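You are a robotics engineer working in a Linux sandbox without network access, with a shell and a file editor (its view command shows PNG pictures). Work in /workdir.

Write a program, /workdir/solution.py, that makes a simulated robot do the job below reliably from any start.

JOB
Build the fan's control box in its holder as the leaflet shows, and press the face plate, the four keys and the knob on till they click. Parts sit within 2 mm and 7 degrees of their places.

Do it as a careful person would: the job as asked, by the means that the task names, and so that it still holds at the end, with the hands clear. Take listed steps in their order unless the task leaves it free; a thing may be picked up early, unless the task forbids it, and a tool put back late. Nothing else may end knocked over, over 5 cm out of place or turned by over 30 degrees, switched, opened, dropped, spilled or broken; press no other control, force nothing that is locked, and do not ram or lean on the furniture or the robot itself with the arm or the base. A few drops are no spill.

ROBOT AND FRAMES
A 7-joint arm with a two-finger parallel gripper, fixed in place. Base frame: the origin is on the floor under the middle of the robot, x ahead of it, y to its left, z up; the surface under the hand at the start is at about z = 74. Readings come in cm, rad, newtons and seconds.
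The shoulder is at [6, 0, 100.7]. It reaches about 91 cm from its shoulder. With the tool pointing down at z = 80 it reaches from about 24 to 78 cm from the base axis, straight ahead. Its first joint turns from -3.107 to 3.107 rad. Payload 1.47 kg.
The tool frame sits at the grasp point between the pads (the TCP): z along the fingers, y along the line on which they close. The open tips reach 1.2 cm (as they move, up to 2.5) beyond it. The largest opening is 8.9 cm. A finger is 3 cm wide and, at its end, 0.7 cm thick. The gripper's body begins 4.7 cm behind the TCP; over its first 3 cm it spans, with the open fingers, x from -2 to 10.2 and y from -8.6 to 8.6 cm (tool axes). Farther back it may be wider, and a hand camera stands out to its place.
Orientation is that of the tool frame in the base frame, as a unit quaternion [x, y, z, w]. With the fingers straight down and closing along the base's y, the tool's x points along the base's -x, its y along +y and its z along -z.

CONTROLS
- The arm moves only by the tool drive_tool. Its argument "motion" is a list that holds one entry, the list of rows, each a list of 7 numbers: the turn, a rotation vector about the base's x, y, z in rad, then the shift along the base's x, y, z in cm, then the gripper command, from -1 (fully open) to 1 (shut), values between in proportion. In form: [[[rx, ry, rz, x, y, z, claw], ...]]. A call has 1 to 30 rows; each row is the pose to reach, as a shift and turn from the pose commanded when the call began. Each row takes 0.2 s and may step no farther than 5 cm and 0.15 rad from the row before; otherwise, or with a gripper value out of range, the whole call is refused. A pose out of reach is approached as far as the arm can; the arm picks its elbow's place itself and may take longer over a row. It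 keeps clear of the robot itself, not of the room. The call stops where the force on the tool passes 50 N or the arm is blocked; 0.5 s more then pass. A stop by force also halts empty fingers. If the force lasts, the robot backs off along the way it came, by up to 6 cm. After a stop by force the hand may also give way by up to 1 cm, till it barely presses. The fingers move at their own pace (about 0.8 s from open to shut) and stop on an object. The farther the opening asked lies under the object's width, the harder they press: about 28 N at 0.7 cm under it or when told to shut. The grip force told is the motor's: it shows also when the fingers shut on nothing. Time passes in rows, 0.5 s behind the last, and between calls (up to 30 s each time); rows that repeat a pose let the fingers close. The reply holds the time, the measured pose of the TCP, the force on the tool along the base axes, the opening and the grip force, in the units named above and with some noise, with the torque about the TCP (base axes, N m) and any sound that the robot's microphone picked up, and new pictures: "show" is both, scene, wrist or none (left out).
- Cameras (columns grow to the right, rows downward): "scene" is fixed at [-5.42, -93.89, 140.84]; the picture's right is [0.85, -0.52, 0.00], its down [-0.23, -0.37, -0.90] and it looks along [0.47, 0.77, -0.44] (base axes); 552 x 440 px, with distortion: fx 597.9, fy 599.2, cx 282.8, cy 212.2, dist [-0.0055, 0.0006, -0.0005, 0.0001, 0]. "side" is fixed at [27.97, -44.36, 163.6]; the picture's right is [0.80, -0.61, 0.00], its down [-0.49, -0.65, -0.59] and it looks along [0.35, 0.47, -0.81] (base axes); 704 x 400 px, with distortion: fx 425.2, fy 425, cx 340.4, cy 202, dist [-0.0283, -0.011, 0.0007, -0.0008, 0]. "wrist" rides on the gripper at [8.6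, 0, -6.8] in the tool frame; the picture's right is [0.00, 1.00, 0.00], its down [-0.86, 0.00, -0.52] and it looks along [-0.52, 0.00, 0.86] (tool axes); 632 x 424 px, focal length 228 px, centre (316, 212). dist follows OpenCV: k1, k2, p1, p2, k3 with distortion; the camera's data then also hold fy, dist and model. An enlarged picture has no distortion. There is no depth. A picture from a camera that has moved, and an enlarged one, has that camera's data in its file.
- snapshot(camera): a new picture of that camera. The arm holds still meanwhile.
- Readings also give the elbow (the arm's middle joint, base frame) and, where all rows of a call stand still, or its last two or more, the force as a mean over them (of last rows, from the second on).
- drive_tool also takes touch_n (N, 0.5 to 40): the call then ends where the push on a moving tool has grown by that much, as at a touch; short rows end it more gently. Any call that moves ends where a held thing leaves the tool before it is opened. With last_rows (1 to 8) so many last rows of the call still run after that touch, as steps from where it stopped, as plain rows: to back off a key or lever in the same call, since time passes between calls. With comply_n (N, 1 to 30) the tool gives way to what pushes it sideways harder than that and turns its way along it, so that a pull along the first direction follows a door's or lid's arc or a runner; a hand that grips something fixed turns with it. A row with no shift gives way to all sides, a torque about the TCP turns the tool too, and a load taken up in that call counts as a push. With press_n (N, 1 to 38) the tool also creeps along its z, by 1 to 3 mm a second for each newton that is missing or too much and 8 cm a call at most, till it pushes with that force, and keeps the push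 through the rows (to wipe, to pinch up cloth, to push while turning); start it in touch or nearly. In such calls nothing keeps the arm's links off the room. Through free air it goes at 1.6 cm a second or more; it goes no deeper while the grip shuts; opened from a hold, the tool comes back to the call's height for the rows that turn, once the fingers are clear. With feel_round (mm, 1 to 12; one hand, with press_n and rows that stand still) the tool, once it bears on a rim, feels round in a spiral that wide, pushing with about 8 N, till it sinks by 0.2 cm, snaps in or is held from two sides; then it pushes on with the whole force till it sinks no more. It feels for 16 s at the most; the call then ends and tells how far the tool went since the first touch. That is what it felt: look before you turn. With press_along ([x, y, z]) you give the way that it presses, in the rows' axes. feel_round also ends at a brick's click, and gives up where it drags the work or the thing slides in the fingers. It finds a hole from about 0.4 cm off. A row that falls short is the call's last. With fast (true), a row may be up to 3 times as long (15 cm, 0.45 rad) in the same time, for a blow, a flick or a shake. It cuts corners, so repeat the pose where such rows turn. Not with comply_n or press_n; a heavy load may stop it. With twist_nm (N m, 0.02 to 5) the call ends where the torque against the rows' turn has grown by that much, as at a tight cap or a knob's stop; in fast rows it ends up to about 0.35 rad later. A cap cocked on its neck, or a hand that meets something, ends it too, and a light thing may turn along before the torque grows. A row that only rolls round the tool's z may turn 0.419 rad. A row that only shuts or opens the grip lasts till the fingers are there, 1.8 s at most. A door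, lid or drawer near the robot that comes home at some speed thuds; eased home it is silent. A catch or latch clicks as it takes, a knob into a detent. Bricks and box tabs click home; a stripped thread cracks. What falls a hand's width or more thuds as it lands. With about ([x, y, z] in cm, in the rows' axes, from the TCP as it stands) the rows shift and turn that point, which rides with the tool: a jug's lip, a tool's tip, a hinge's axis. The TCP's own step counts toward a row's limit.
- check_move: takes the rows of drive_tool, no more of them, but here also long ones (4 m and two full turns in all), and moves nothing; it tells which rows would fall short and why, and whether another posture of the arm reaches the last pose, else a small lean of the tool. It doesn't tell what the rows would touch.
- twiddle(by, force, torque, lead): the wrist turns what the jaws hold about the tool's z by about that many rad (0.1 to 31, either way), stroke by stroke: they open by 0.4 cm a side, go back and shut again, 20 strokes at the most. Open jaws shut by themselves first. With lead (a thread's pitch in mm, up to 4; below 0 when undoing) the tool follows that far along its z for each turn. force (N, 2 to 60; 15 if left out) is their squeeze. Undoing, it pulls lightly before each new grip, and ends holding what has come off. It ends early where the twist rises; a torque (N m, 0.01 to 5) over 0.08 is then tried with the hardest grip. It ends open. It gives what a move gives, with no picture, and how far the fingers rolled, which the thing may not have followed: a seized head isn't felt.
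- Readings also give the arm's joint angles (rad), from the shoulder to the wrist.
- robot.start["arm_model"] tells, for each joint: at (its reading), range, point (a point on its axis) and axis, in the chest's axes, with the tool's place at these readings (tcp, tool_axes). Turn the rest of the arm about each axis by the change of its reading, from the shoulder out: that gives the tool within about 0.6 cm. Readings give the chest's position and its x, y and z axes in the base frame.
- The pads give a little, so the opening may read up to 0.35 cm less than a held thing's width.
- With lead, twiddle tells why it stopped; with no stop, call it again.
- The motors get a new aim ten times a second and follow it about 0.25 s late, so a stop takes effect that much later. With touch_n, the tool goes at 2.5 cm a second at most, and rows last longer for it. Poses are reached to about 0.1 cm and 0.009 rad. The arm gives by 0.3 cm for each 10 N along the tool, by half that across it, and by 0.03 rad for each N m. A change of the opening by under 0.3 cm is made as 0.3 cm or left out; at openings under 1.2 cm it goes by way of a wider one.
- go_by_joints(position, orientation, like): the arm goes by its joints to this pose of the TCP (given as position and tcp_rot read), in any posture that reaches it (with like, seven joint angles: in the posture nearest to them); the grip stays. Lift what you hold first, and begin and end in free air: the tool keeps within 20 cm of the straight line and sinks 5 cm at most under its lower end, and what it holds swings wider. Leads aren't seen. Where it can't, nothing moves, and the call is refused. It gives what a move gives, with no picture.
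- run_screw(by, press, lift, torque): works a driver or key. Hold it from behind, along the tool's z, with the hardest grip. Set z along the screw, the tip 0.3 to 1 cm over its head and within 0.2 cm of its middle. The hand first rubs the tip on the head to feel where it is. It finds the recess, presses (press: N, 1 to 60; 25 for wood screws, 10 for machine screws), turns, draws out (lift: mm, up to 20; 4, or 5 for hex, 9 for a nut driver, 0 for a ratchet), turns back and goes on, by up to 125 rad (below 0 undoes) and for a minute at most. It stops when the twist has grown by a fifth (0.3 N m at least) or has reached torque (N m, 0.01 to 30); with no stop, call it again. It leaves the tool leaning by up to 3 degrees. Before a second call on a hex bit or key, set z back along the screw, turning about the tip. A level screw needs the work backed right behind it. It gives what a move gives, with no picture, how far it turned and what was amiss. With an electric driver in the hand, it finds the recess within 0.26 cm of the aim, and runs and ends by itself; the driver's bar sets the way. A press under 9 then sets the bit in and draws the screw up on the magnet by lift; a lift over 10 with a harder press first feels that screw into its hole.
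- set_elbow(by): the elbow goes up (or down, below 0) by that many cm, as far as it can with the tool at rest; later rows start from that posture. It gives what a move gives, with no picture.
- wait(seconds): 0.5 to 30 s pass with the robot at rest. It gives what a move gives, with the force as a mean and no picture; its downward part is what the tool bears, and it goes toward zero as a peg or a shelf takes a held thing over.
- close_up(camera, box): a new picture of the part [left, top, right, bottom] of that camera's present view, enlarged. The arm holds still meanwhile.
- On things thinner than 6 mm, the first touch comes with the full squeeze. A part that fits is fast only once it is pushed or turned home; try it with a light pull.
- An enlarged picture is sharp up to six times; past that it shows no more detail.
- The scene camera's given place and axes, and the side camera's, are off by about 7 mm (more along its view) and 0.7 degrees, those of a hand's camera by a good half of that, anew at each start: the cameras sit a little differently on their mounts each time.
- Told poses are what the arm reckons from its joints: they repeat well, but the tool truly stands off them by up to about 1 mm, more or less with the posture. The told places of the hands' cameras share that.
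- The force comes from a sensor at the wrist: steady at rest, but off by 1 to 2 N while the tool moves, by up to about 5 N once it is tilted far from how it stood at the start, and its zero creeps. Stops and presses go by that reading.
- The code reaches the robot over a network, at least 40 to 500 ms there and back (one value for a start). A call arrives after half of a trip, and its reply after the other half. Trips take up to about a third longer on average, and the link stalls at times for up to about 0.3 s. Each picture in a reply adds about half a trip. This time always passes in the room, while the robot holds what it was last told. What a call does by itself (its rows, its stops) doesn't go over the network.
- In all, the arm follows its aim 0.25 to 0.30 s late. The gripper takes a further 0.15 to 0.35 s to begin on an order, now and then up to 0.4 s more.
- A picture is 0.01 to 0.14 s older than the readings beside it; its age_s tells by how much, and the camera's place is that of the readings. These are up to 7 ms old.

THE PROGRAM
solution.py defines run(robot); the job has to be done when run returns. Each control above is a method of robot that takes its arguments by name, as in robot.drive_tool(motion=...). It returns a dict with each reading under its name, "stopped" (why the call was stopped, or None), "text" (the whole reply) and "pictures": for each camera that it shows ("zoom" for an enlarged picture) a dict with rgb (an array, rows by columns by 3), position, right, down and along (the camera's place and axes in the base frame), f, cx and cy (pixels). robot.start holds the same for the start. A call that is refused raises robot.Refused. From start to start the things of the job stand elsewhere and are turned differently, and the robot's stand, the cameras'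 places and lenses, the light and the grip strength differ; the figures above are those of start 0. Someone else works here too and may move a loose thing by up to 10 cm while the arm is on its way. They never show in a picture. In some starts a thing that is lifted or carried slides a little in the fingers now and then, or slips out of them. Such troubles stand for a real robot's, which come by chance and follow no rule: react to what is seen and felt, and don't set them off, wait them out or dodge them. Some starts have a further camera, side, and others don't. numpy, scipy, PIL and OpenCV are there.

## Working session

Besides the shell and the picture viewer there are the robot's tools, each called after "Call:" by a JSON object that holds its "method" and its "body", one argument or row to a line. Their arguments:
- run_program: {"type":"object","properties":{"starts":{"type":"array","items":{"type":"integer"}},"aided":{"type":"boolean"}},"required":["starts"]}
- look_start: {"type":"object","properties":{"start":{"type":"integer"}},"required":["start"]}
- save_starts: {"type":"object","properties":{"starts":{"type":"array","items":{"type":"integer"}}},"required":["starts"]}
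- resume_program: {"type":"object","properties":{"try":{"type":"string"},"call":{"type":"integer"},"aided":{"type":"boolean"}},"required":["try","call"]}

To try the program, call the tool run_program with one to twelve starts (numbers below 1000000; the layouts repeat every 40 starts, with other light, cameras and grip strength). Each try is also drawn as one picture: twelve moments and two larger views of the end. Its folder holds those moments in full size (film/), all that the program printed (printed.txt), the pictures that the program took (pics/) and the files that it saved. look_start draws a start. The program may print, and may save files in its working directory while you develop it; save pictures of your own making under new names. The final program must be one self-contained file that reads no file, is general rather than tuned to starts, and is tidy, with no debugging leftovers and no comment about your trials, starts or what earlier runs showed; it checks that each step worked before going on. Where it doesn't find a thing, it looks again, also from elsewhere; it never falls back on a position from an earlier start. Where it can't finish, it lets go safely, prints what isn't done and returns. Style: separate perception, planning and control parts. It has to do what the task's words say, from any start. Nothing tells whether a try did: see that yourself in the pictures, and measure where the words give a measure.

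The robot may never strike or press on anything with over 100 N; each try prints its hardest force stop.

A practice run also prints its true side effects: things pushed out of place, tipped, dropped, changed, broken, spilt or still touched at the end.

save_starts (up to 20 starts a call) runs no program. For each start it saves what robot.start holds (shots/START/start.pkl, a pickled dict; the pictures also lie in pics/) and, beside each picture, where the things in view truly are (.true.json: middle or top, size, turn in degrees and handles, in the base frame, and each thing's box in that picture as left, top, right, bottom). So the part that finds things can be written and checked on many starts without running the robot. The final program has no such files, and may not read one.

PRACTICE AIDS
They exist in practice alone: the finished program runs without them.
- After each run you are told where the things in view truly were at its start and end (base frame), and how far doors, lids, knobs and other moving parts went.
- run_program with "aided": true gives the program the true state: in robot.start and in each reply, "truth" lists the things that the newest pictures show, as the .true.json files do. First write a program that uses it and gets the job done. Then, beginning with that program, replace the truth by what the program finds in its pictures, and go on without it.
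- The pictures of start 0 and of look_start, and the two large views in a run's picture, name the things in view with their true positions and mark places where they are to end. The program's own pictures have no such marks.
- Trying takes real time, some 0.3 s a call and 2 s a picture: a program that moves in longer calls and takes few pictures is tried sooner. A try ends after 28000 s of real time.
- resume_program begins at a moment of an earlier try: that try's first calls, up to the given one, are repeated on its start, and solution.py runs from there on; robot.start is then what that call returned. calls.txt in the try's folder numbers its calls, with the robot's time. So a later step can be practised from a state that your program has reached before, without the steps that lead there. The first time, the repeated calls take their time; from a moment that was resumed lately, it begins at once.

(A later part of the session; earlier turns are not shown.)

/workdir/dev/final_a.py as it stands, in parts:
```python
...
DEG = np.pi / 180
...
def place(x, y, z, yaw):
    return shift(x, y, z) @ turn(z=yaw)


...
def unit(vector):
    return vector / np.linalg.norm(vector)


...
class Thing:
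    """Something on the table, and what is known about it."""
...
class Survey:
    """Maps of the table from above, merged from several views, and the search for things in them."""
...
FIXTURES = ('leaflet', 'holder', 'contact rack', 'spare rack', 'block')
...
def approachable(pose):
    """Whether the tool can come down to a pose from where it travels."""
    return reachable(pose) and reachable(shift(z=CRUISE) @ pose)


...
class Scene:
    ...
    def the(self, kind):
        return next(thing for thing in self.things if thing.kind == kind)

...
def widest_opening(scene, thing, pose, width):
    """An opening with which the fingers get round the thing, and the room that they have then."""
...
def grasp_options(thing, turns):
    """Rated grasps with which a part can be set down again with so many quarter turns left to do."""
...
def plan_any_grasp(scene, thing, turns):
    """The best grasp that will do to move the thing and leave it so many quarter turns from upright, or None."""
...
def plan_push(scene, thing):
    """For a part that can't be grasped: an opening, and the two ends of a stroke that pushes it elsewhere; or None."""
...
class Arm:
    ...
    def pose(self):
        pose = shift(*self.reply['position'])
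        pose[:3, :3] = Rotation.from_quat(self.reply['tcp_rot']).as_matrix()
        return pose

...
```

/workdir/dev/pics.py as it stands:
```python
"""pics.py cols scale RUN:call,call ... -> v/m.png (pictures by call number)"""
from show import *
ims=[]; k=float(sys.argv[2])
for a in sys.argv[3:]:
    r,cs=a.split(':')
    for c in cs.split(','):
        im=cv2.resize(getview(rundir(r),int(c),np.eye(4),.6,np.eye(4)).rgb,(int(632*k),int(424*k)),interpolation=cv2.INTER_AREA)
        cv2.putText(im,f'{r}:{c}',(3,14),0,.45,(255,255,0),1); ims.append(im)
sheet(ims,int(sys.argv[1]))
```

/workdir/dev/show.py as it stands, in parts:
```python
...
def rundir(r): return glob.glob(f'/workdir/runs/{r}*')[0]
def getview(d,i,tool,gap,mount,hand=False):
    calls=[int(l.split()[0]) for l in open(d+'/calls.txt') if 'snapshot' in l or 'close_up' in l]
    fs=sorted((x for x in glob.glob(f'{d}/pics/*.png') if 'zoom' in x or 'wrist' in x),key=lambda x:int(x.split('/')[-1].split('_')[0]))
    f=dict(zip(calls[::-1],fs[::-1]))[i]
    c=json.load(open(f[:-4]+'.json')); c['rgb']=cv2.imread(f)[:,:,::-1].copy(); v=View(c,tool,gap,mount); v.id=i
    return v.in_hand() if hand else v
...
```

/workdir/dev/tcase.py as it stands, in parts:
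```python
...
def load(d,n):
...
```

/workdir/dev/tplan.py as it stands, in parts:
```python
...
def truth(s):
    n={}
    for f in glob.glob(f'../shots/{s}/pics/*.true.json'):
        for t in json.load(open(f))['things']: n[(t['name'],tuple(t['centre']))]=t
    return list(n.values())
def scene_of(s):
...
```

View /workdir/v/m.png

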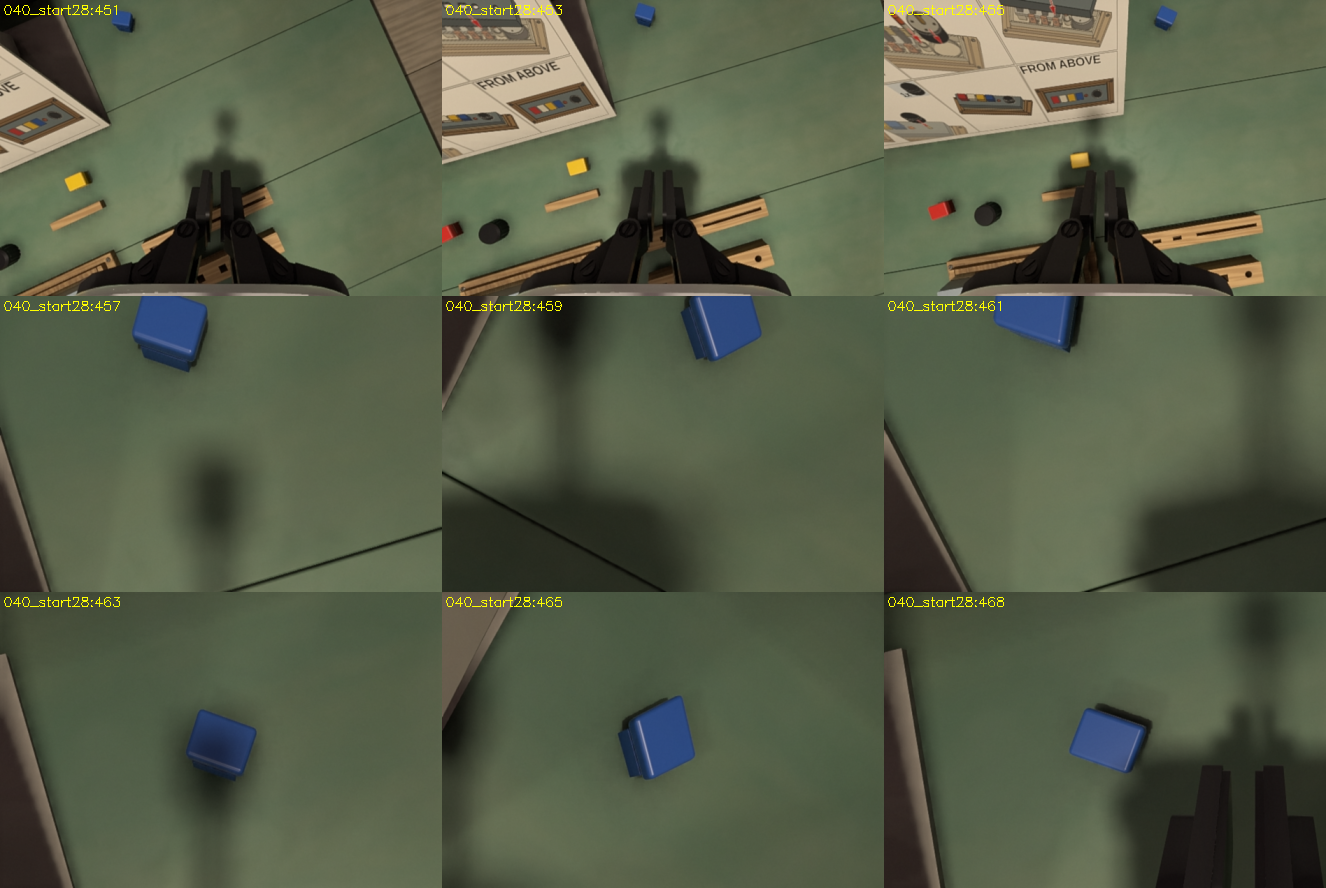

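```bash
cd /workdir && cat src/10_geometry.py src/50_control.py
```

```text
"""Builds the fan control box in its holder, in the order of the leaflet.

The file has five parts: geometry and part models, perception, planning, control, and the job.
Lengths are in cm, angles in rad, poses are 4 x 4 matrices.  A part's own frame has its origin in
the middle of its underside, z up and x along its length (in the box: towards the timer).
"""
import copy
from contextlib import suppress
from dataclasses import dataclass, replace
from functools import lru_cache
from itertools import islice, product

import cv2
import numpy as np
from scipy.spatial.transform import Rotation

# ======================================================================================
# Geometry and part models
# ======================================================================================

DEG = np.pi / 180
X, Y, UP = np.eye(3)
inv = np.linalg.inv


def shift(x=0.0, y=0.0, z=0.0):
    pose = np.eye(4)
    pose[:3, 3] = x, y, z
    return pose


def turn(x=0.0, y=0.0, z=0.0):
    """The pose of a rotation vector."""
    pose = np.eye(4)
    pose[:3, :3] = cv2.Rodrigues(np.array([x, y, z], float))[0]
    return pose


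def spun(pose, yaw, pivot):
    """The pose turned about the vertical through a point of its own."""
    return nudged(pose, np.array([0, 0, 0, 0, 0, yaw]), pivot)


def place(x, y, z, yaw):
    return shift(x, y, z) @ turn(z=yaw)


def apply(pose, points):
    return np.asarray(points, float) @ pose[:3, :3].T + pose[:3, 3]


def nudged(pose, step, pivot):
    """The pose shifted by step[:3] and turned by step[3:] about a point of its own."""
    centre = apply(pose, pivot)
    return shift(*(centre + step[:3])) @ turn(*step[3:]) @ shift(*-centre) @ pose


def rotation_of(pose):
    return Rotation.from_matrix(pose[:3, :3]).as_rotvec()


def yaw_of(pose):
    return np.arctan2(pose[1, 0], pose[0, 0])


def tilt_of(pose):
    return np.arccos(np.clip(pose[2, 2], -1, 1))


def unit(vector):
    return vector / np.linalg.norm(vector)


def level_distance(first, second):
    return np.hypot(first[0] - second[0], first[1] - second[1])


def aligning(start, end):
    """The least turn that takes one unit vector to another."""
    axis = np.cross(start, end)
    size = np.linalg.norm(axis)
    return turn(*(axis / size if size > 1e-9 else X) * np.arctan2(size, start @ end))


def face_of(pose):
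    """The direction along one of a thing's own axes that points most nearly up."""
    axis = np.abs(pose[2, :3]).argmax()
    return np.eye(3)[axis] * np.sign(pose[2, axis])


def slant_of(pose):
    """The angle by which a thing is off resting squarely on one of its faces."""
    return np.arccos(min(np.abs(pose[2, :3]).max(), 1))


def wrap(angle, period=2 * np.pi):
    return (angle + period / 2) % period - period / 2


def ramp(value, zero, one):
    return np.clip((value - zero) / (one - zero), 0, 1)


def lattice(xs, ys, zs):
    return np.stack(np.meshgrid(xs, ys, zs, indexing='ij'), -1).reshape(-1, 3).astype(float)


def corners(low, high):
    return lattice(*zip(low, high))


class Shape:
    """A rigid thing: the edges that a camera sees of it and the convex solids that it fills."""

    def __init__(self):
        self.lines = []       # sharp edges, as pairs of points
        self.cylinders = []   # upright cylinders, whose outline depends on the viewpoint
        self.cushions = []    # boxes with rounded edges, likewise
        self.solids = []      # rows (nx, ny, nz, d): inside is n . p <= d
        self.bounds = []      # (low, high) corners of each solid
        self.creases = False  # whether rounded edges count inside the outline too, where they are vague

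    def line(self, start, end):
        self.lines.append((start, end))

    def loop(self, points, trim=0.0):
        points = np.array(points, float)
        for start, end in zip(points, np.roll(points, -1, 0)):
            cut = (end - start) / np.linalg.norm(end - start) * trim
            self.line(start + cut, end - cut)

    def rect(self, x, y, z, length, width, trim=0.0):
        self.loop([(x + i * length / 2, y + j * width / 2, z)
                   for i, j in ((-1, -1), (1, -1), (1, 1), (-1, 1))], trim)

    def circle(self, x, y, z, radius, plane=(X, Y)):
        angles = np.linspace(0, 2 * np.pi, 32 if radius > 1 else 16 if radius > 0.25 else 8, endpoint=False)
        radius *= 1 + (np.pi / len(angles)) ** 2 / 3
        self.loop([(x, y, z) + radius * (np.cos(a) * plane[0] + np.sin(a) * plane[1]) for a in angles])

    def solid(self, x, y, bottom, top, length, width):
        low = np.array([x - length / 2, y - width / 2, bottom])
        high = np.array([x + length / 2, y + width / 2, top])
        self.solids.append(np.column_stack([np.vstack([np.eye(3), -np.eye(3)]), np.r_[high, -low]]))
        self.bounds.append((low, high))

    def round_solid(self, x, bottom, top, radius):
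        sides = [(np.cos(a), np.sin(a), 0, 0.98 * radius + x * np.cos(a)) for a in np.arange(16) * np.pi / 8]
        self.solids.append(np.array(sides + [(0, 0, 1, top), (0, 0, -1, -bottom)]))
        self.bounds.append((np.array([x - radius, -radius, bottom]), np.array([x + radius, radius, top])))

    def walls(self, x, y, bottom, top, length, width, thickness):
        for side in (-1, 1):
            self.solid(x + side * (length - thickness) / 2, y, bottom, top, thickness, width)
            self.solid(x, y + side * (width - thickness) / 2, bottom, top, length, thickness)

    def box(self, x, y, bottom, top, length, width, trim=0.0):
        """A box with sharp edges, or with rounded upright corners if trim is given."""
        self.rect(x, y, bottom, length, width, trim)
        self.rect(x, y, top, length, width, trim)
        self.solid(x, y, bottom, top, length, width)
        if not trim:
            for corner in corners(*self.bounds[-1])[::2]:
                self.line(corner, corner + (top - bottom) * UP)

    def cushion(self, bottom, top, length, width, radius):
        self.cushions.append((np.array([0, 0, (bottom + top) / 2]),
                              np.array([length, width, top - bottom]) / 2 - radius, radius))
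        gap = 0.35 * radius
        self.solid(0, 0, bottom + gap, top - gap, length - 2 * gap, width - 2 * gap)
        self.bounds[-1] = (np.array([-length / 2, -width / 2, bottom]), np.array([length / 2, width / 2, top]))

    def cylinder(self, bottom, top, radius):
        self.circle(0, 0, bottom, radius)
        self.circle(0, 0, top, radius)
        self.cylinders.append((bottom, top, radius))
        self.round_solid(0, bottom, top, radius)

    def done(self):
        self.lines = np.array(self.lines, float).reshape(-1, 2, 3)
        self.low = np.min([low for low, _ in self.bounds], 0)
        self.high = np.max([high for _, high in self.bounds], 0)
        self.size = self.high - self.low
        self.middle = (self.low + self.high) / 2
        self.corners = self.lines[:, 0] if self.cylinders else corners(self.low, self.high)
        return self

    def creased(self):
        shape = copy.copy(self)
        shape.creases = True
        return shape

    def edges(self, eye):
        """All edges as seen from eye (in the shape's frame), hidden ones included."""
        outline = []
        for bottom, top, radius in self.cylinders:
            distance = np.hypot(eye[0], eye[1])
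            if distance > radius:
                for side in (-1, 1):
                    angle = np.arctan2(eye[1], eye[0]) + side * np.arccos(radius / distance)
                    x, y = radius * np.cos(angle), radius * np.sin(angle)
                    outline.append(((x, y, bottom), (x, y, top)))
        for centre, half, radius in self.cushions:
            for axis in range(3):
                along, first, second = np.roll(np.eye(3), -axis, 0)
                for a, b in ((first, second), (first, -second), (-first, second), (-first, -second)):
                    middle = centre + (a + b) * half
                    facing = a @ (eye - middle), b @ (eye - middle)
                    if facing[0] * facing[1] < 0:
                        middle = middle + radius * unit(a * abs(facing[1]) + b * abs(facing[0]))
                    elif self.creases and min(facing) > 0.15 * max(facing) > 0:
                        middle = middle + radius * unit(a + b)
                    else:
                        continue
                    outline.append((middle - along * half, middle + along * half))
        return np.concatenate([self.lines, np.array(outline, float).reshape(-1, 2, 3)])

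    def hides(self, eye, points):
        """Which of the points lie behind one of the solids, seen from eye."""
        hidden = np.zeros(len(points), bool)
        rays = points - eye
        for faces in self.solids:
            slope = rays @ faces[:, :3].T
            slope[np.abs(slope) < 1e-9] = 1e-9
            reach = (faces[:, 3] - 0.005 - faces[:, :3] @ eye) / slope
            enter = np.where(slope < 0, reach, 0).max(1)
            leave = np.where(slope > 0, reach, 1).min(1)
            hidden |= np.maximum(enter, 0) < np.minimum(leave, 1)
        return hidden

    def bottom(self, pose):
        return apply(pose, self.corners)[:, 2].min()

    def on(self, pose, height):
        """The pose, raised or lowered so that the shape's lowest point is at that height."""
        return shift(z=height - self.bottom(pose)) @ pose

    def laid(self, face, spot, height, yaw=0.0):
        """The pose in which it rests at that height with its middle over the spot and that direction up."""
        return self.on(place(*spot[:2], 0, yaw) @ aligning(face, UP) @ shift(*-self.middle), height)

    def levelled(self, pose):
        """The pose, tipped about the middle onto its nearest face."""
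        tip = rotation_of(aligning(pose[:3, :3] @ face_of(pose), UP))
        return nudged(pose, np.r_[0, 0, 0, tip], self.middle)

    def flipped(self, pose, axis=X):
        """The pose after half a turn about one of the shape's axes through its middle."""
        return nudged(pose, np.r_[0, 0, 0, np.pi * pose[:3, :3] @ axis], self.middle)

    def distance(self, points):
        """Signed distance of the points from the solids (never more than the true one)."""
        nearest = np.full(len(points), np.inf)
        for faces in self.solids:
            beyond = points @ faces[:, :3].T - faces[:, 3]
            gap = beyond.max(1)
            if len(faces) == 6:
                gap = np.where(gap > 0, np.linalg.norm(np.maximum(beyond, 0), axis=1), gap)
            nearest = np.minimum(nearest, gap)
        return nearest

    def skin(self, spacing, depth=0.0):
        """Points all over the solids' surfaces, or that deep under them; larger solids get them farther apart."""
        points = []
        for low, high in self.bounds:
            inset = np.minimum(depth, (high - low) / 2)
            low, high, step = low + inset, high - inset, max(spacing, np.max(high - low) / 14)
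            axes = [np.linspace(a, b, int(np.ceil((b - a) / step)) + 1) for a, b in zip(low, high)]
            grid = lattice(*axes)
            points.append(grid[(np.isclose(grid, low) | np.isclose(grid, high)).any(1)])
        points = np.concatenate(points)
        return points[self.distance(points) < -depth / 2] if depth else points


# Places in the case's frame.
STEM_X = (0.6, -1.8, -4.2, -6.6)
LAMP_X, TIMER_X = 2.5, 5.8
CONTACT_Y, RAIL_Y = -1.8, 1.75
CASE_FLOOR, CASE_TOP = 0.4, 1.6
HOLDER_FLOOR = 1.0
# Places of the contacts and the rail along their rack, and the depth of its slots.
RACK_X, RACK_FLOOR = {'contact': (-8.5, -5.5, -2.5), 'rail': (4.8,)}, 0.38
# Places of the rivets along the contacts and the rail, and their height.
RIVETS, RIVET_Z = {'contact': [0], 'rail': [-3.6, -1.2, 1.2, 3.6]}, 1.75


def case_shape():
    shape = Shape()
    shape.rect(0, 0, 0, 17.6, 5.8)
    shape.rect(0, 0, CASE_TOP, 17.6, 5.8)
    shape.rect(0, 0, CASE_TOP, 17.05, 5.25)
    shape.walls(0, 0, 0, CASE_TOP, 17.6, 5.8, 0.275)
    shape.solid(0, 0, 0, CASE_FLOOR, 17.6, 5.8)
    sockets = [(x, 0, 1.6, 1.562, 1.562, 0.248) for x in STEM_X]
    sockets += [(x, CONTACT_Y, 1.3, 1.682, 0.982, 0.207) for x in STEM_X[:3]]
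    sockets += [(-3, RAIL_Y, 1.0, 9.27, 0.89, 0.204)]
    for x, y, top, length, width, wall in sockets:
        shape.rect(x, y, top, length, width, 0.15)
        shape.rect(x, y, top, length - 2 * wall + 0.205, width - 2 * wall + 0.205, 0.15)
        shape.rect(x, y, top - 0.142, length - 2 * wall, width - 2 * wall, 0.1)
        shape.walls(x, y, 0, top - 0.05, length, width, wall - 0.07)
    for x, top, radii in ((LAMP_X, 1.4, (0.718, 0.577)), (TIMER_X, 1.08, (2.533, 2.361))):
        for radius in radii:
            shape.circle(x, 0, top, radius)
        shape.round_solid(x, 0, top - 0.05, radii[0])
    return shape.done()


def holder_shape():
    shape = Shape()
    shape.cushion(0, HOLDER_FLOOR, 21.6, 9.2, 0.15)
    shape.rect(0, 0, 1.78, 19.33, 7.52)
    shape.rect(0, 0, 1.78, 18.01, 6.21)
    shape.rect(0, 0, HOLDER_FLOOR, 19.33, 7.52)
    shape.rect(0, 0, HOLDER_FLOOR, 17.72, 5.92)
    shape.walls(0, 0, HOLDER_FLOOR, 1.55, 19.33, 7.52, 0.8)
    shape.walls(0, 0, 1.55, 1.78, 19.33, 7.52, 0.655)
    for x in (-10.2, 10.2):
        for y in (-3.8, 3.8):
            shape.circle(x, y, 1.02, 0.37)
    return shape.done()


def plate_shape():
    shape = Shape()
    shape.box(0, 0, 0, 1.7, 17.6, 5.8, 0.25)
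    shape.rect(0, 0, 0, 17.05, 5.25, 0.25)
    for x in STEM_X:
        shape.rect(x, 0, 1.7, 1.146, 1.146)
    shape.circle(LAMP_X, 0, 1.7, 0.51)
    shape.circle(TIMER_X, 0, 1.7, 0.376)
    return shape.done()


def bar_shape():
    shape = Shape()
    shape.box(0, 0, 0, 0.4, 9.2, 2.0, 0.25)
    for x in STEM_X:
        shape.rect(x + 3, 0, 0.4, 1.24, 1.16)
    return shape.done()


def timer_shape():
    shape = Shape()
    shape.cylinder(0, 2.2, 2.2)
    shape.circle(0, 0, 1.92, 2.2)
    shape.circle(0, 0, 2.3, 2.115)
    shape.cylinder(2.3, 4.0, 0.3)
    shape.circle(0, 0, 4.1, 0.215)
    return shape.done()


def lamp_shape():
    shape = Shape()
    shape.cylinder(0, 3.15, 0.45)
    shape.circle(0, 0, 2.03, 0.45)
    shape.circle(0, 0, 3.4, 0.21)
    shape.solid(0, 0, 3.15, 3.4, 0.3, 0.3)
    return shape.done()


def knob_shape():
    shape = Shape()
    shape.cylinder(0, 1.3, 1.545)
    shape.circle(0, 0, 1.5, 1.355)
    shape.circle(0, 0, 0, 0.45)
    shape.solid(0, 0, 1.3, 1.5, 1.9, 1.9)
    return shape.done()


def key_shape():
    shape = Shape()
    shape.box(0, 0, 0, 0.9, 1.93, 1.98)
    shape.rect(0, 0, 0, 1.28, 1.28)
    shape.cushion(0.85, 1.48, 2.0, 2.6, 0.18)
    shape.done().corners = np.concatenate([corners(*bound) for bound in shape.bounds])
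    return shape


def plain_shape(length, width, height, radius):
    shape = Shape()
    shape.cushion(0, height, length, width, radius)
    return shape.done()


def riveted_shape(length, width, rivets, bottom=0.0):
    """A contact or the rail, from some height up."""
    shape = Shape()
    shape.cushion(bottom, 2.3, length, width, 0.075)
    for x, side in product(rivets, (-1, 1)):
        shape.circle(x, side * (width / 2 + 0.03), RIVET_Z, 0.22, (X, UP))
    return shape.done()


def leaflet_shape():
    """The board leans back from its lower edge, which is the x axis; its foot lies behind it."""
    shape = Shape()
    shape.solid(0, 7, 0, 26.5, 43, 14)
    shape.solids[0] = np.vstack([shape.solids[0], (0, -np.cos(27 * DEG), np.sin(27 * DEG), 0)])
    return shape.done()


CONTACT, RAIL = (1.19, 0.51, RIVETS['contact']), (8.78, 0.39, RIVETS['rail'])
SHAPES = {
    'case': case_shape(), 'plate': plate_shape(), 'bar': bar_shape(), 'timer': timer_shape(),
    'lamp': lamp_shape(), 'knob': knob_shape(), 'key': key_shape(),
    'stem': plain_shape(0.98, 0.98, 4.01, 0.1),
    'contact': riveted_shape(*CONTACT), 'rail': riveted_shape(*RAIL),
    'holder': holder_shape(), 'leaflet': leaflet_shape(),
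    'contact rack': plain_shape(20.0, 2.6, 1.1, 0.05),
    'spare rack': plain_shape(18.0, 3.0, 1.6, 0.05),
    'block': plain_shape(8.0, 1.1, 0.87, 0.05),
}
# What shows of the parts that stand in the rack.
RACKED = {'contact': riveted_shape(*CONTACT, 0.72), 'rail': riveted_shape(*RAIL, 0.72)}
# The turn about its z after which a part looks and fits the same (0: any turn).
SYMMETRY = {'case': 2 * np.pi, 'plate': 2 * np.pi, 'stem': np.pi / 2, 'timer': 0, 'lamp': 0, 'knob': 0}

# The parts that are the same upside down.
REVERSIBLE = ('stem', 'bar')
# The directions of its own, besides z, that a part may have up after a fall.
TUMBLES = {'case': [-UP], 'stem': [Y], 'contact': [Y, X], 'rail': [Y], 'timer': [Y], 'lamp': [Y],
           'plate': [-UP], 'key': [-UP, Y, X], 'knob': [-UP, Y]}
# The axes of the half turns that leave a part's outline the same but not its details; by default, just x.
FLIPS = {'case': (0 * UP, X, Y, UP), 'plate': (0 * UP, X, Y, UP), 'stem': (0 * UP,), 'bar': (0 * UP,)}
# The parts that reach into a part's hollow or through its holes once it is on the box.
INMATES = {'plate': ('stem', 'bar', 'contact', 'rail', 'timer', 'lamp'), 'bar': ('stem',), 'key': ('stem',),
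           'knob': ('timer',)}
# The tints that a part shows besides its own.
SHEENS = {'contact': ('red', 'glare'), 'rail': ('glare',), 'bar': ('glare',), 'timer': ('glare',),
          'lamp': ('steel',), 'knob': ('metal',), 'case': ('glare',)}

TOOL_DOWN = turn(y=np.pi)
CAMERA_IN_TOOL = shift(8.64, 0, -6.74) @ turn(y=-np.arcsin(0.5168)) @ turn(z=np.pi / 2)
WIDEST = 8.89


def tip_reach(gap):
    """How far the finger tips stand beyond the TCP; they swing forward as they close."""
    return np.interp(gap, (0, 1.3, 2.2, 3.6, 4.4, 5.3, 6.2, 7.08, 8.0, 8.89),
                     (2.46, 2.5, 2.5, 2.44, 2.36, 2.22, 2.05, 1.82, 1.54, 1.21))


@lru_cache(maxsize=64)
def hand_shape(gap):
    """Fingers, links, body and camera in the tool frame."""
    shape = Shape()
    tip = tip_reach(gap)
    for side in (-1, 1):
        shape.solid(0, side * (gap / 2 + 0.1), tip - 4.2, tip - 0.1, 2.96, 0.2)
        shape.solid(0, side * (gap / 2 + 0.45), tip - 4.2, tip, 3.2, 0.5)
        shape.solid(0, side * (gap / 2 + 1.05), tip - 4.2, tip - 0.85, 1.7, 0.72)
        shape.solid(0, side * (gap / 2 + 1.05), -4.7, tip - 3.9, 3.0, 1.7)
        shape.solid(0, side * (gap / 2 + 2.6), -6.5, tip - 5.0, 1.8, 1.6)
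        shape.solid(0, side * (gap / 2 + 4.3), -7.5, tip - 6.2, 1.6, 1.8)
    shape.fingers = list(shape.bounds)
    shape.solid(0, 0, -9, -4.7, 5.4, 10.2)
    shape.solid(0, 0, -17, -9, 7.4, 10.2)
    shape.solid(-4.5, 0, -12.8, -8.4, 2.4, 3.6)
    shape.solid(0, 0, -32, -17, 10, 10)
    shape.done()
    camera = Shape()
    camera.solid(9.2, 0, -10.6, -6.8, 3.8, 4.2)
    camera.solid(5.5, 0, -13, -9, 4.0, 2.0)
    shape.body = np.concatenate([shape.skin(0.25), camera.skin(0.7)])
    return shape


def finger_edges(gap):
    """The edges of the fingers that the wrist camera always sees."""
    shape = Shape()
    tip = tip_reach(gap)
    for side in (-1, 1):
        pad, back = side * gap / 2, side * (gap / 2 + 0.7)
        shape.line((1.375, pad + side * 0.2, tip), (1.375, back, tip))
        shape.line((1.59, back, tip - 0.5), (1.59, back, tip - 3.6))
        shape.line((1.2, pad, tip - 0.13), (-1.2, pad, tip - 0.13))
        shape.line((-1.46, pad, tip - 0.5), (-1.46, pad, tip - 3.0))
    shape.bounds.append((np.array([-1.6, -gap / 2, 0]), np.array([1.6, gap / 2, tip])))
    return shape.done()


@dataclass(eq=False)
class Thing:
    """Something on the table, and what is known about it."""
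    kind: str
    tint: str
    pose: np.ndarray = None
    exact: bool = False       # the pose comes from a close look, not just from the survey
    doubtful: bool = False    # it fits the pictures so poorly that it may be something else
    racked: bool = False
    built_in: bool = False
    lost_at: tuple = ()       # the poses at which it went missing
    missed_with: tuple = ()   # the tool poses of the grasps that missed it

    @property
    def shape(self):
        return SHAPES[self.kind]

    @property
    def visible(self):
        return RACKED[self.kind] if self.racked else self.shape

    @property
    def name(self):
        return f'{self.tint} key' if self.kind == 'key' else self.kind

    @property
    def symmetry(self):
        return SYMMETRY.get(self.kind, np.pi)

    @property
    def centre(self):
        return apply(self.pose, self.shape.middle)

    @property
    def corners(self):
        return apply(self.pose, self.shape.corners)

    @property
    def radius(self):
        return np.linalg.norm(self.shape.size) / 2

    def lose(self, pose):
        self.pose, self.lost_at = None, (*self.lost_at, pose)

    def eludes(self, tool):
        """Whether grasps with about that pose of the tool have missed it more than once."""
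        offs = [inv(tool) @ other for other in self.missed_with]
        return sum(np.linalg.norm([*off[:3, 3], *4 * rotation_of(off)]) < 1.0 for off in offs) > 1

    def right_way_up(self, pose):
        """Of the poses in which the part looks the same, one that has its z up or, if it lies, its y."""
        if self.kind in REVERSIBLE and pose[2, 2] < -0.7:
            return self.shape.flipped(pose)
        if self.symmetry == 0 and abs(pose[2, 2]) < 0.9:
            return pose @ turn(z=np.arctan2(-pose[2, 0], pose[2, 1]))
        return pose



# ======================================================================================
# Control
# ======================================================================================

class Slipped(Setback):
    """What was held has left the fingers."""


class FellShort(Setback):
    """The arm's posture didn't let it reach a pose."""


class Arm:
    """Drives the tool and keeps its latest readings."""

    def __init__(self, robot):
        self.robot = robot
        self.reply = robot.start
        self.aim = self.pose    # the commanded pose, from which rows count
        self.claw = self.claw_for(self.gap)
        self.held = None        # the opening on what is held
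        self.snaps = 0          # how many have been heard

    @staticmethod
    def claw_for(gap):
        return float(np.clip(1 - 2 * gap / WIDEST, -1, 1))

    @property
    def pose(self):
        pose = shift(*self.reply['position'])
        pose[:3, :3] = Rotation.from_quat(self.reply['tcp_rot']).as_matrix()
        return pose

    @property
    def gap(self):
        return max(self.reply['finger_gap'], 0.0)

    @property
    def wound(self):
        """Whether the upper arm or the forearm has rolled far round."""
        joints = self.reply['joint angles']
        return abs(joints[2]) > 1.0 or abs(joints[4]) > 1.7

    def listen(self, reply):
        self.snaps += any(line.startswith('heard') and 'snap' in line for line in reply['text'].splitlines())

    def take(self, reply):
        self.reply = reply
        self.aim = self.pose
        self.listen(reply)
        if self.held and (self.gap < 0.5 * self.held or 'left the tool' in (reply['stopped'] or '')):
            self.held = None
            raise Slipped('it slipped out of the fingers')

    def drive(self, poses, **options):
        """One call through the poses.  Tells whether it ran to its end."""
        rows = [[*rotation_of(pose @ inv(self.aim)), *(pose[:3, 3] - self.aim[:3, 3]), self.claw] for pose in poses]
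        self.take(self.robot.drive_tool(motion=[np.array(rows).tolist()], **options))
        if self.reply['stopped']:
            return False
        miss = inv(self.pose) @ poses[-1]
        if 'out of reach' in self.reply['text'] and np.linalg.norm([*miss[:3, 3], *10 * rotation_of(miss)]) > 0.2:
            raise FellShort('the arm could not reach')
        if np.linalg.norm(self.reply['force']) > 4 and np.linalg.norm(miss[:3, 3]) > 0.1:
            self.aim = poses[-1]     # the arm is bent by a push
        return True

    def move(self, *goals, step=3.8, **options):
        """Goes through the goals in straight lines.  Tells whether nothing stopped it."""
        poses = [pose for start, goal in zip((self.aim, *goals), goals) for pose in between(start, goal, step)]
        poses += [goals[-1]] * 2     # the arm settles meanwhile
        return all(self.drive(poses[first:first + 28], **options) for first in range(0, len(poses), 28))

    def unwind(self, pose):
        """Goes by the joints to a pose in free air, with the elbow up and the wrist straight."""
        self.take(self.robot.go_by_joints(position=pose[:3, 3].tolist(),
                                          orientation=Rotation.from_matrix(pose[:3, :3]).as_quat().tolist(),
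                                          like=[float(bearing(pose[:3, 3])), -0.2, 0.0, 2.1, 0.0, 1.2, 0.0]))

    def rise(self, height, step=1.5):
        return self.move(shift(z=height) @ self.pose, step=step)

    def feel_to(self, goal, force, step=0.3):
        """Goes towards the goal till it touches something.  Tells whether it did."""
        return not self.move(goal, step=step, touch_n=force)

    def open_to(self, gap):
        self.claw, self.held = self.claw_for(gap), None
        self.drive([self.aim])

    def shut(self):
        self.open_to(0.0)
```

```bash
cd /workdir/dev && cat show.py | head -40; cat > t28.py <<'E'
from show import *
for c in (463,465,468):
    v=getview(rundir('040_start28'),c,np.eye(4),.6,np.eye(4))
    im=v.rgb.astype(int); m=(im[...,2]>im[...,0]+25)&(im[...,2]>im[...,1]+15)
    ys,xs=np.nonzero(m); print(c,xs.mean(),ys.mean(),[k for k in v.__dict__])
E
python3 t28.py; sed -n 1,60p ../src/20_fitting.py; cat ../runs/040_start28/pics/521_zoom.json
```

```text
"""show.py RUN fit[:view] ... -> v/m.png  (model edges over the pictures); options c=cols s=scale z=crop px raw"""
import sys,glob,json,pickle; sys.path.insert(0,'/workdir/dev')
from sol import *
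def rundir(r): return glob.glob(f'/workdir/runs/{r}*')[0]
def getview(d,i,tool,gap,mount,hand=False):
    calls=[int(l.split()[0]) for l in open(d+'/calls.txt') if 'snapshot' in l or 'close_up' in l]
    fs=sorted((x for x in glob.glob(f'{d}/pics/*.png') if 'zoom' in x or 'wrist' in x),key=lambda x:int(x.split('/')[-1].split('_')[0]))
    f=dict(zip(calls[::-1],fs[::-1]))[i]
    c=json.load(open(f[:-4]+'.json')); c['rgb']=cv2.imread(f)[:,:,::-1].copy(); v=View(c,tool,gap,mount); v.id=i
    return v.in_hand() if hand else v
def getfit(d,n):
    f=pickle.load(open(d+'/fits.pkl','rb'))[n]
    f['V']=[getview(d,*v,f['hand']) for v in f['views']]; f['shape']=SHAPES[f['kind']]; f['O']=[(SHAPES[k],p) for k,p in f['others'] if k in SHAPES]
    return f
def overlay(v,shape,pose,others=(),size=400,label='',raw=False,pad=25,gain=1.0):
    pts,sp,n,_=visible_edges(v,shape,pose,others,4.0); c=v.project(apply(pose,shape.corners))
    lo=np.clip(c.min(0)-pad,0,v.size); hi=np.clip(c.max(0)+pad,0,v.size); h=max((hi-lo).max(),40); m=(lo+hi)/2; k=size/h
    A=np.float32([[k,0,size/2-k*m[0]],[0,k,size/2-k*m[1]]])
    im=cv2.warpAffine((255*(v.rgb/255.)**gain).astype('u1'),A,(size,size),flags=cv2.INTER_CUBIC)
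    if not raw:
        for p in sp@A[:,:2].T+A[:,2]: cv2.circle(im,(int(p[0]*16),int(p[1]*16)),12,(255,0,255),-1,cv2.LINE_AA,4)
    cv2.putText(im,label,(3,14),0,.45,(255,255,0),1); return im
def sheet(ims,cols):
    ims=ims+[ims[0]*0]*(-len(ims)%cols)
    cv2.imwrite('/workdir/v/m.png',np.vstack([np.hstack(ims[i:i+cols]) for i in range(0,len(ims),cols)])[:,:,::-1])
if __name__=='__main__':
    d=rundir(sys.argv[1]); o=dict(c=3,s=400,g=0.7,p=25); ims=[]
    for a in sys.argv[2:]:
        if '=' in a: o[a[0]]=float(a[2:]); continue
        raw=a.endswith('r'); a=a.rstrip('r'); f=getfit(d,int(a.split(':')[0]))
        for v in (f['V'] if ':' not in a else [f['V'][int(a.split(':')[1])]]):
            ims.append(overlay(v,f['shape'],f['pose'],f['O'],int(o['s']),f'#{f["n"]} {f["kind"]} v{v.id} {f["support"]:.2f}',raw,o['p'],o['g']))
    sheet(ims,min(int(o['c']),len(ims)))
463 315.82384255525085 215.37796418777222 ['rgb', 'f', 'centre', 'size', 'told', 'tool', 'gap', 'hand', 'mount', 'cache', 'id']
465 308.9960643593008 211.95740247713854 ['rgb', 'f', 'centre', 'size', 'told', 'tool', 'gap', 'hand', 'mount', 'cache', 'id']
468 318.8691178695718 212.5654410652141 ['rgb', 'f', 'centre', 'size', 'told', 'tool', 'gap', 'hand', 'mount', 'cache', 'id']
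# ======================================================================================
# Perception: pictures, and fitting the models to their edges
# ======================================================================================

EDGE_SPACING = 5.0      # pixels between the points at which an edge is looked for


class View:
    """A picture of the wrist camera.  mount is how the camera sits off its told place."""

    def __init__(self, picture, tool, gap, mount):
        self.rgb = np.asarray(picture['rgb'])
        self.f = picture['f']
        self.centre = np.array([picture['cx'], picture['cy']])
        self.size = np.array(self.rgb.shape[1::-1])
        self.told = shift(*picture['position'])
        axes = np.column_stack([picture['right'], picture['down'], picture['along']])
        self.told[:3, :3] = Rotation.from_matrix(axes).as_matrix()
        self.tool, self.gap = tool, gap
        self.hand = hand_shape(round(gap, 1))
        self.mount = mount
        self.cache = {}

    @property
    def camera(self):
        return self.told @ self.mount

    def in_hand(self):
        """The same picture, with the tool frame as its world."""
        view = copy.copy(self)
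        view.told, view.tool = inv(self.tool) @ self.told, np.eye(4)
        return view

    def pixels(self, points):
        """Where points given in the camera's frame show."""
        return self.centre + self.f * points[..., :2] / np.maximum(points[..., 2:], 0.5)

    def project(self, points):
        return self.pixels(apply(inv(self.camera), points))

    def pixel_size(self, point):
        return max(apply(inv(self.camera), point)[2], 8.0) / self.f

    def gradients(self, blur):
        if blur not in self.cache:
            tone = cv2.GaussianBlur(np.sqrt(self.rgb.astype(np.float32) + 4), (0, 0), blur)
            gain = blur / 8
            self.cache[blur] = cv2.Sobel(tone, -1, 1, 0, scale=gain), cv2.Sobel(tone, -1, 0, 1, scale=gain)
        return self.cache[blur]

    def edge_maps(self, scale):
        """For eight directions, how clearly each pixel of the shrunk picture lies on such an edge."""
        if ('maps', scale) not in self.cache:
            small = cv2.resize(np.sqrt(self.rgb.astype(np.float32) + 4), None, fx=1 / scale, fy=1 / scale,
                               interpolation=cv2.INTER_AREA)
            small = cv2.GaussianBlur(small, (0, 0), 0.8)
            gx, gy = cv2.Sobel(small, -1, 1, 0, scale=1 / 8), cv2.Sobel(small, -1, 0, 1, scale=1 / 8)
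            across = [np.linalg.norm(gx * np.float32(np.cos(a)) + gy * np.float32(np.sin(a)), axis=2)
                      for a in np.arange(8) * np.pi / 8]
            maps = [np.maximum(across[k] - across[(k + 4) % 8], 0) for k in range(8)]
{"position": [88.17, -29.0, 93.84], "right": [-0.2688, -0.9632, -0.0046], "down": [-0.9558, 0.2674, -0.122], "along": [0.1187, -0.0285, -0.9925], "f": 668.9, "cx": 532.1, "cy": 156.1, "age_s": 0.033}
```

Call:
{"method": "save_starts", "body": {
  "starts": [20,21,22,23,24,25,26,27,28,29]
}}

```text
shots/20: start.pkl, pics/000_scene.true.json, pics/000_wrist.true.json, pics/000_side.true.json
shots/21: start.pkl, pics/000_scene.true.json, pics/000_wrist.true.json, pics/000_side.true.json
shots/22: start.pkl, pics/000_scene.true.json, pics/000_wrist.true.json, pics/000_side.true.json
shots/23: start.pkl, pics/000_scene.true.json, pics/000_wrist.true.json, pics/000_side.true.json
shots/24: start.pkl, pics/000_scene.true.json, pics/000_wrist.true.json, pics/000_side.true.json
shots/25: start.pkl, pics/000_scene.true.json, pics/000_wrist.true.json, pics/000_side.true.json
shots/26: start.pkl, pics/000_scene.true.json, pics/000_wrist.true.json, pics/000_side.true.json
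shots/27: start.pkl, pics/000_scene.true.json, pics/000_wrist.true.json, pics/000_side.true.json
shots/28: start.pkl, pics/000_scene.true.json, pics/000_wrist.true.json, pics/000_side.true.json
shots/29: start.pkl, pics/000_scene.true.json, pics/000_wrist.true.json, pics/000_side.true.json
```

```bash
cd /workdir/dev && cat > t28.py <<'E'
from show import *
from tplan import truth, scene_of
A=[];b=[]
for c in (463,465,468):
    v=getview(rundir('040_start28'),c,np.eye(4),.6,np.eye(4))
    im=v.rgb.astype(int); m=(im[...,2]>im[...,0]+25)&(im[...,2]>im[...,1]+15)
    ys,xs=np.nonzero(m); d=unit(v.told[:3,:3]@np.r_[(np.array([xs.mean(),ys.mean()])-v.centre)/v.f,1]); o=v.told[:3,3]
    print(c,o,o+d*(75.1-o[2])/d[2])
print([ (t['name'],t['centre'],t['yaw']) for t in truth(28) if 'key' in t['name'] and 'stem' not in t['name'] or 'knob' in t['name']])
# first sightings of the key in that run
for s in range(30):
    T=truth(s); r=[(round(np.hypot(t['centre'][0]-6,t['centre'][1]),1),t['name']) for t in T]; print(s,len(T),sorted(r)[-2:])
E
python3 t28.py; cd ..; sed -n 425,450p runs/040_start28/calls.txt; python3 dev/pics.py 3 0.7 040_start28:$(grep -E 'close_up|snapshot' runs/040_start28/calls.txt | awk '$1>=425 && $1<=450 {printf "%s,",$1}' | sed 's/,$//')
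```

```text
463 [ 84.25 -21.97  93.88] [ 90.43204942 -23.35048376  75.1       ]
465 [ 81.68 -15.53  93.91] [ 90.02812737 -23.42828318  75.1       ]
468 [ 88.17 -29.    93.84] [ 90.48563366 -23.36396734  75.1       ]
[('red push key', [68.2, 13.2, 74.7], -170.0), ('white push key', [41.4, -2.9, 74.7], -38.0), ('yellow push key', [72.0, -8.0, 74.7], -1.0)]
0 16 [(np.float64(72.9), 'black key stem'), (np.float64(73.1), 'grey face plate')]
1 16 [(np.float64(66.7), 'grey face plate'), (np.float64(69.0), 'black key stem')]
2 16 [(np.float64(67.7), 'steel latch bar'), (np.float64(72.3), 'grey face plate')]
3 16 [(np.float64(67.6), 'grey face plate'), (np.float64(70.2), 'white push key')]
4 16 [(np.float64(73.2), 'yellow push key'), (np.float64(74.7), 'orange pilot lamp')]
5 16 [(np.float64(74.0), 'grey face plate'), (np.float64(76.8), 'orange pilot lamp')]
6 16 [(np.float64(80.4), 'clockwork timer'), (np.float64(80.8), 'black key stem')]
7 16 [(np.float64(70.9), 'steel latch bar'), (np.float64(84.6), 'black key stem')]
8 16 [(np.float64(72.5), 'grey face plate'), (np.float64(73.9), 'black key stem')]
9 16 [(np.float64(71.7), 'clockwork timer'), (np.float64(74.1), 'black key stem')]
10 16 [(np.float64(72.2), 'clockwork timer'), (np.float64(73.6), 'white push key')]
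11 16 [(np.float64(73.3), 'black key stem'), (np.float64(74.4), 'grey face plate')]
12 16 [(np.float64(71.4), 'clockwork timer'), (np.float64(81.3), 'grey face plate')]
13 16 [(np.float64(71.4), 'black key stem'), (np.float64(74.2), 'grey face plate')]
14 16 [(np.float64(80.1), 'yellow push key'), (np.float64(84.8), 'black key stem')]
15 16 [(np.float64(72.6), 'white push key'), (np.float64(78.9), 'clockwork timer')]
16 16 [(np.float64(73.7), 'grey face plate'), (np.float64(74.1), 'black key stem')]
17 16 [(np.float64(67.2), 'yellow push key'), (np.float64(67.8), 'steel latch bar')]
18 16 [(np.float64(74.0), 'clockwork timer'), (np.float64(78.2), 'black key stem')]
19 16 [(np.float64(69.5), 'black key stem'), (np.float64(75.6), 'grey face plate')]
20 16 [(np.float64(69.3), 'clockwork timer'), (np.float64(75.1), 'grey face plate')]
21 16 [(np.float64(71.5), 'black key stem'), (np.float64(85.8), 'orange pilot lamp')]
22 16 [(np.float64(74.3), 'black key stem'), (np.float64(75.8), 'black key stem')]
23 16 [(np.float64(72.7), 'orange pilot lamp'), (np.float64(79.8), 'grey face plate')]
24 16 [(np.float64(69.6), 'yellow push key'), (np.float64(70.4), 'orange pilot lamp')]
25 16 [(np.float64(77.1), 'black key stem'), (np.float64(78.9), 'yellow push key')]
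26 16 [(np.float64(76.2), 'black key stem'), (np.float64(83.0), 'yellow push key')]
27 16 [(np.float64(79.1), 'grey face plate'), (np.float64(81.2), 'white push key')]
28 16 [(np.float64(64.8), 'orange pilot lamp'), (np.float64(66.5), 'yellow push key')]
29 16 [(np.float64(72.9), 'orange pilot lamp'), (np.float64(74.2), 'yellow push key')]
425 866.6 s close_up
426 871.9 s drive_tool
427 872.3 s close_up
428 874.6 s drive_tool
429 879.3 s drive_tool
430 881.2 s drive_tool
431 884.4 s drive_tool
432 885.9 s drive_tool
433 889.4 s drive_tool
434 891.0 s drive_tool
435 892.6 s drive_tool
436 896.2 s drive_tool
437 901.5 s drive_tool
438 901.9 s close_up
439 904.4 s drive_tool
440 907.5 s drive_tool
441 907.9 s close_up
442 909.6 s drive_tool
443 911.9 s drive_tool
444 914.9 s drive_tool
445 916.4 s drive_tool
446 918.1 s drive_tool
447 919.8 s drive_tool
448 921.7 s drive_tool
449 923.4 s drive_tool
450 926.5 s drive_tool
```

```bash
cd /workdir/dev && cat > t28.py <<'E'
from show import *
d=rundir('040_start28')
calls=[int(l.split()[0]) for l in open(d+'/calls.txt') if 'snapshot' in l or 'close_up' in l]
for c in calls:
    if c<110 or c>425:
        v=getview(d,c,np.eye(4),.6,np.eye(4))
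        im=v.rgb.astype(int); m=(im[...,2]>im[...,0]+35)&(im[...,2]>im[...,1]+25)
        n,l,st,ce=cv2.connectedComponentsWithStats(m.astype('u1'))
        if n>1:
            k=1+st[1:,4].argmax()
            if st[k,4]>100:
                dd=unit(v.told[:3,:3]@np.r_[(ce[k]-v.centre)/v.f,1]); o=v.told[:3,3]
                print(c,st[k,4],np.round(o+dd*(75.1-o[2])/dd[2],1))
E
python3 t28.py; python3 -c "
import pickle; s=pickle.load(open('/workdir/shots/28/start.pkl','rb')); print(s['arm_model'])"
```

```text
16 183 [ 84.5 -24.3  75.1]
18 385 [ 85.2 -23.9  75.1]
20 699 [ 61.  -72.4  75.1]
50 12861 [ 85.6 -24.1  75.1]
85 194 [ 85.  -24.8  75.1]
438 27107 [ 85.2 -24.   75.1]
441 27016 [ 85.1 -24.3  75.1]
451 592 [ 90.5 -23.3  75.1]
453 605 [ 90.3 -23.3  75.1]
455 609 [ 90.1 -23.2  75.1]
457 7059 [ 90.4 -23.4  75.1]
459 6388 [ 90.  -23.7  75.1]
461 6138 [ 90.2 -23.2  75.1]
463 5399 [ 90.5 -23.4  75.1]
465 6944 [ 90.2 -23.6  75.1]
468 6404 [ 90.5 -23.4  75.1]
{'at': [-0.69185, -0.22462, 0.06318, 1.96262, 0.01553, 1.40429, 2.50786], 'range': [[-3.05433, 3.05433], [-2.02458, 2.05949], [-3.05433, 3.05433], [-0.05236, 3.15905], [-3.05433, 3.05433], [-1.65806, 3.10669], [-3.05433, 3.05433]], 'point': [[6.0, 0.0, 0.0], [6.0, 0.0, 0.0], [0.97, 4.16, 28.56], [5.12, 1.16, 29.73], [33.46, -19.48, 31.66], [33.46, -19.48, 31.66], [39.59, -23.96, 21.95]], 'axis': [[0.0, 0.0, 1.0], [0.638, 0.7701, 0.0], [-0.1715, 0.1421, 0.9749], [0.5893, 0.8078, -0.0141], [0.7952, -0.583, -0.1668], [0.5915, 0.8063, 0.0013], [-0.0001, 0.0017, -1.0]], 'slides': [False, False, False, False, False, False, False], 'tcp': [39.59, -23.93, 6.97], 'tool_axes': [[-1.0, -0.0009, 0.0001], [-0.0009, 1.0, 0.0017], [-0.0001, 0.0017, -1.0]]}
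```

View /workdir/v/m.png

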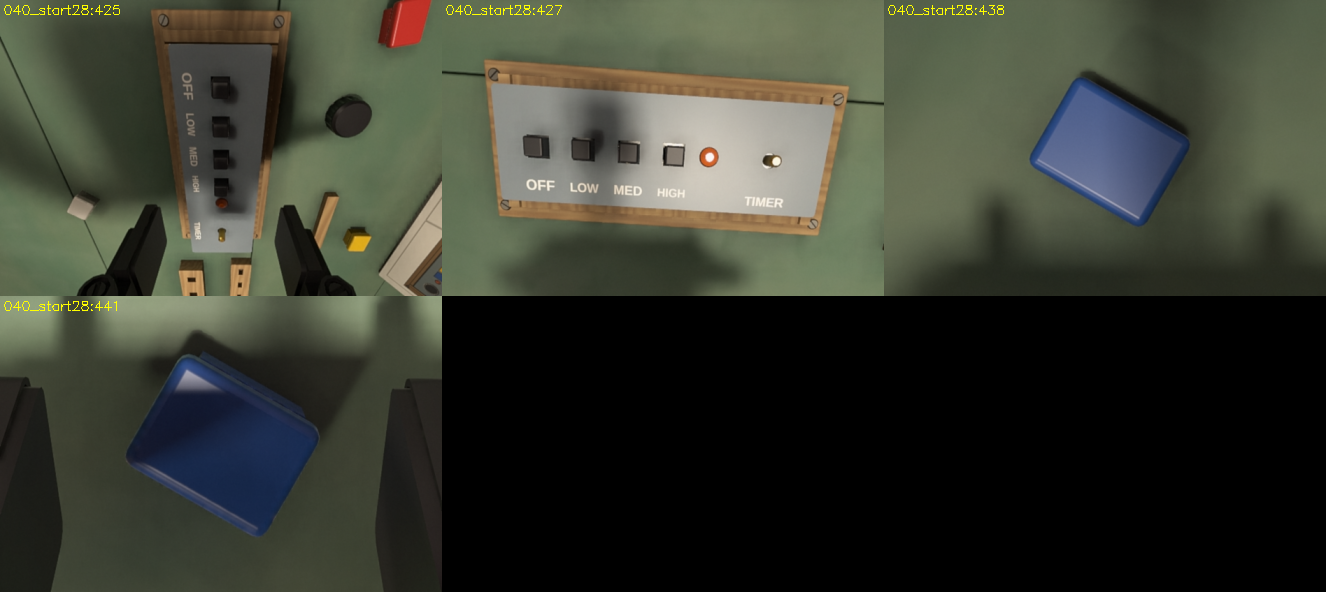

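```bash
cd /workdir/dev && cat > t28.py <<'E'
from tplan import *
sc=scene_of(28); sc.top=np.ones((len(Survey.XS),len(Survey.YS)),bool)
sc.things=[t for t in sc.things if t.kind in FIXTURES]
sc.the('leaflet').exact=False
print(sc.the('leaflet').pose[:3,3], Survey.XS[[0,-1]], Survey.YS[[0,-1]])
for yaw in range(0,180,15):
    key=Thing('key','blue',place(90.3,-23.4,74,yaw*DEG),True); sc.things.append(key)
    t0=time.time(); opts=grasp_options(key,0); ok=[g for g in opts if approachable(key.pose@g.tool)]
    rooms=[widest_opening(sc,key,key.pose@g.tool,g.width)[1] for g in ok]
    print(yaw,len(opts),len(ok),np.round(max(rooms,default=-9),2),plan_any_grasp(sc,key,0) is not None, plan_push(sc,key) is not None, round(time.time()-t0))
    sc.things.pop()
E
python3 t28.py; cd ..; awk '{print $1,$2,$4}' runs/039_start21/calls.txt | grep -E 'snapshot|go_by' | awk '{printf "%s(%s%s) ",$1,int($2),($3=="snapshot"?"":"J")}'
```

```text
[79.   4.5 74. ] [ 16.   103.75] [-64.    75.75]
0 3676 34 -0.95 False False 2
15 3676 28 0.35 True False 1
30 3676 23 -1.3 False False 1
45 3676 27 -2.77 False False 2
60 3676 37 -1.15 False False 1
75 3676 37 -0.95 False False 2
90 3676 38 -0.65 False False 2
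105 3676 27 0.65 True False 1
120 3676 23 -1.15 False False 2
135 3676 27 -2.84 False False 2
150 3676 34 -1.3 False False 2
165 3676 31 -1.15 False False 2
1(3J) 4(9) 6(12) 8(15) 10(19) 12(22) 14(26) 16(29) 18(32) 20(35) 42(89J) 91(183) 93(185) 95(188) 115(246) 117(249) 119(251) 283(575) 285(578) 287(580) 367(797J) 531(1232J) 591(1376) 593(1378) 595(1381) 713(1590) 715(1592) 717(1595) 740(1646) 742(1648) 744(1651) 761(1698J) 830(1866) 832(1869) 834(1871) 849(1913J) 860(1936J) 862(1939) 864(1941) 866(1944) 908(2060J) 919(2083J) 921(2086) 923(2088) 925(2091) 966(2204J) 974(2222J) 976(2225) 978(2228) 980(2230) 1019(2331J) 1030(2354J) 1032(2357) 1034(2360) 1036(2362) 1090(2495J) 1140(2608) 1142(2610) 1144(2613) 1189(2722) 1191(2724) 1193(2727) 1197(2739J) 1242(2859J) 1336(3050J) 
```

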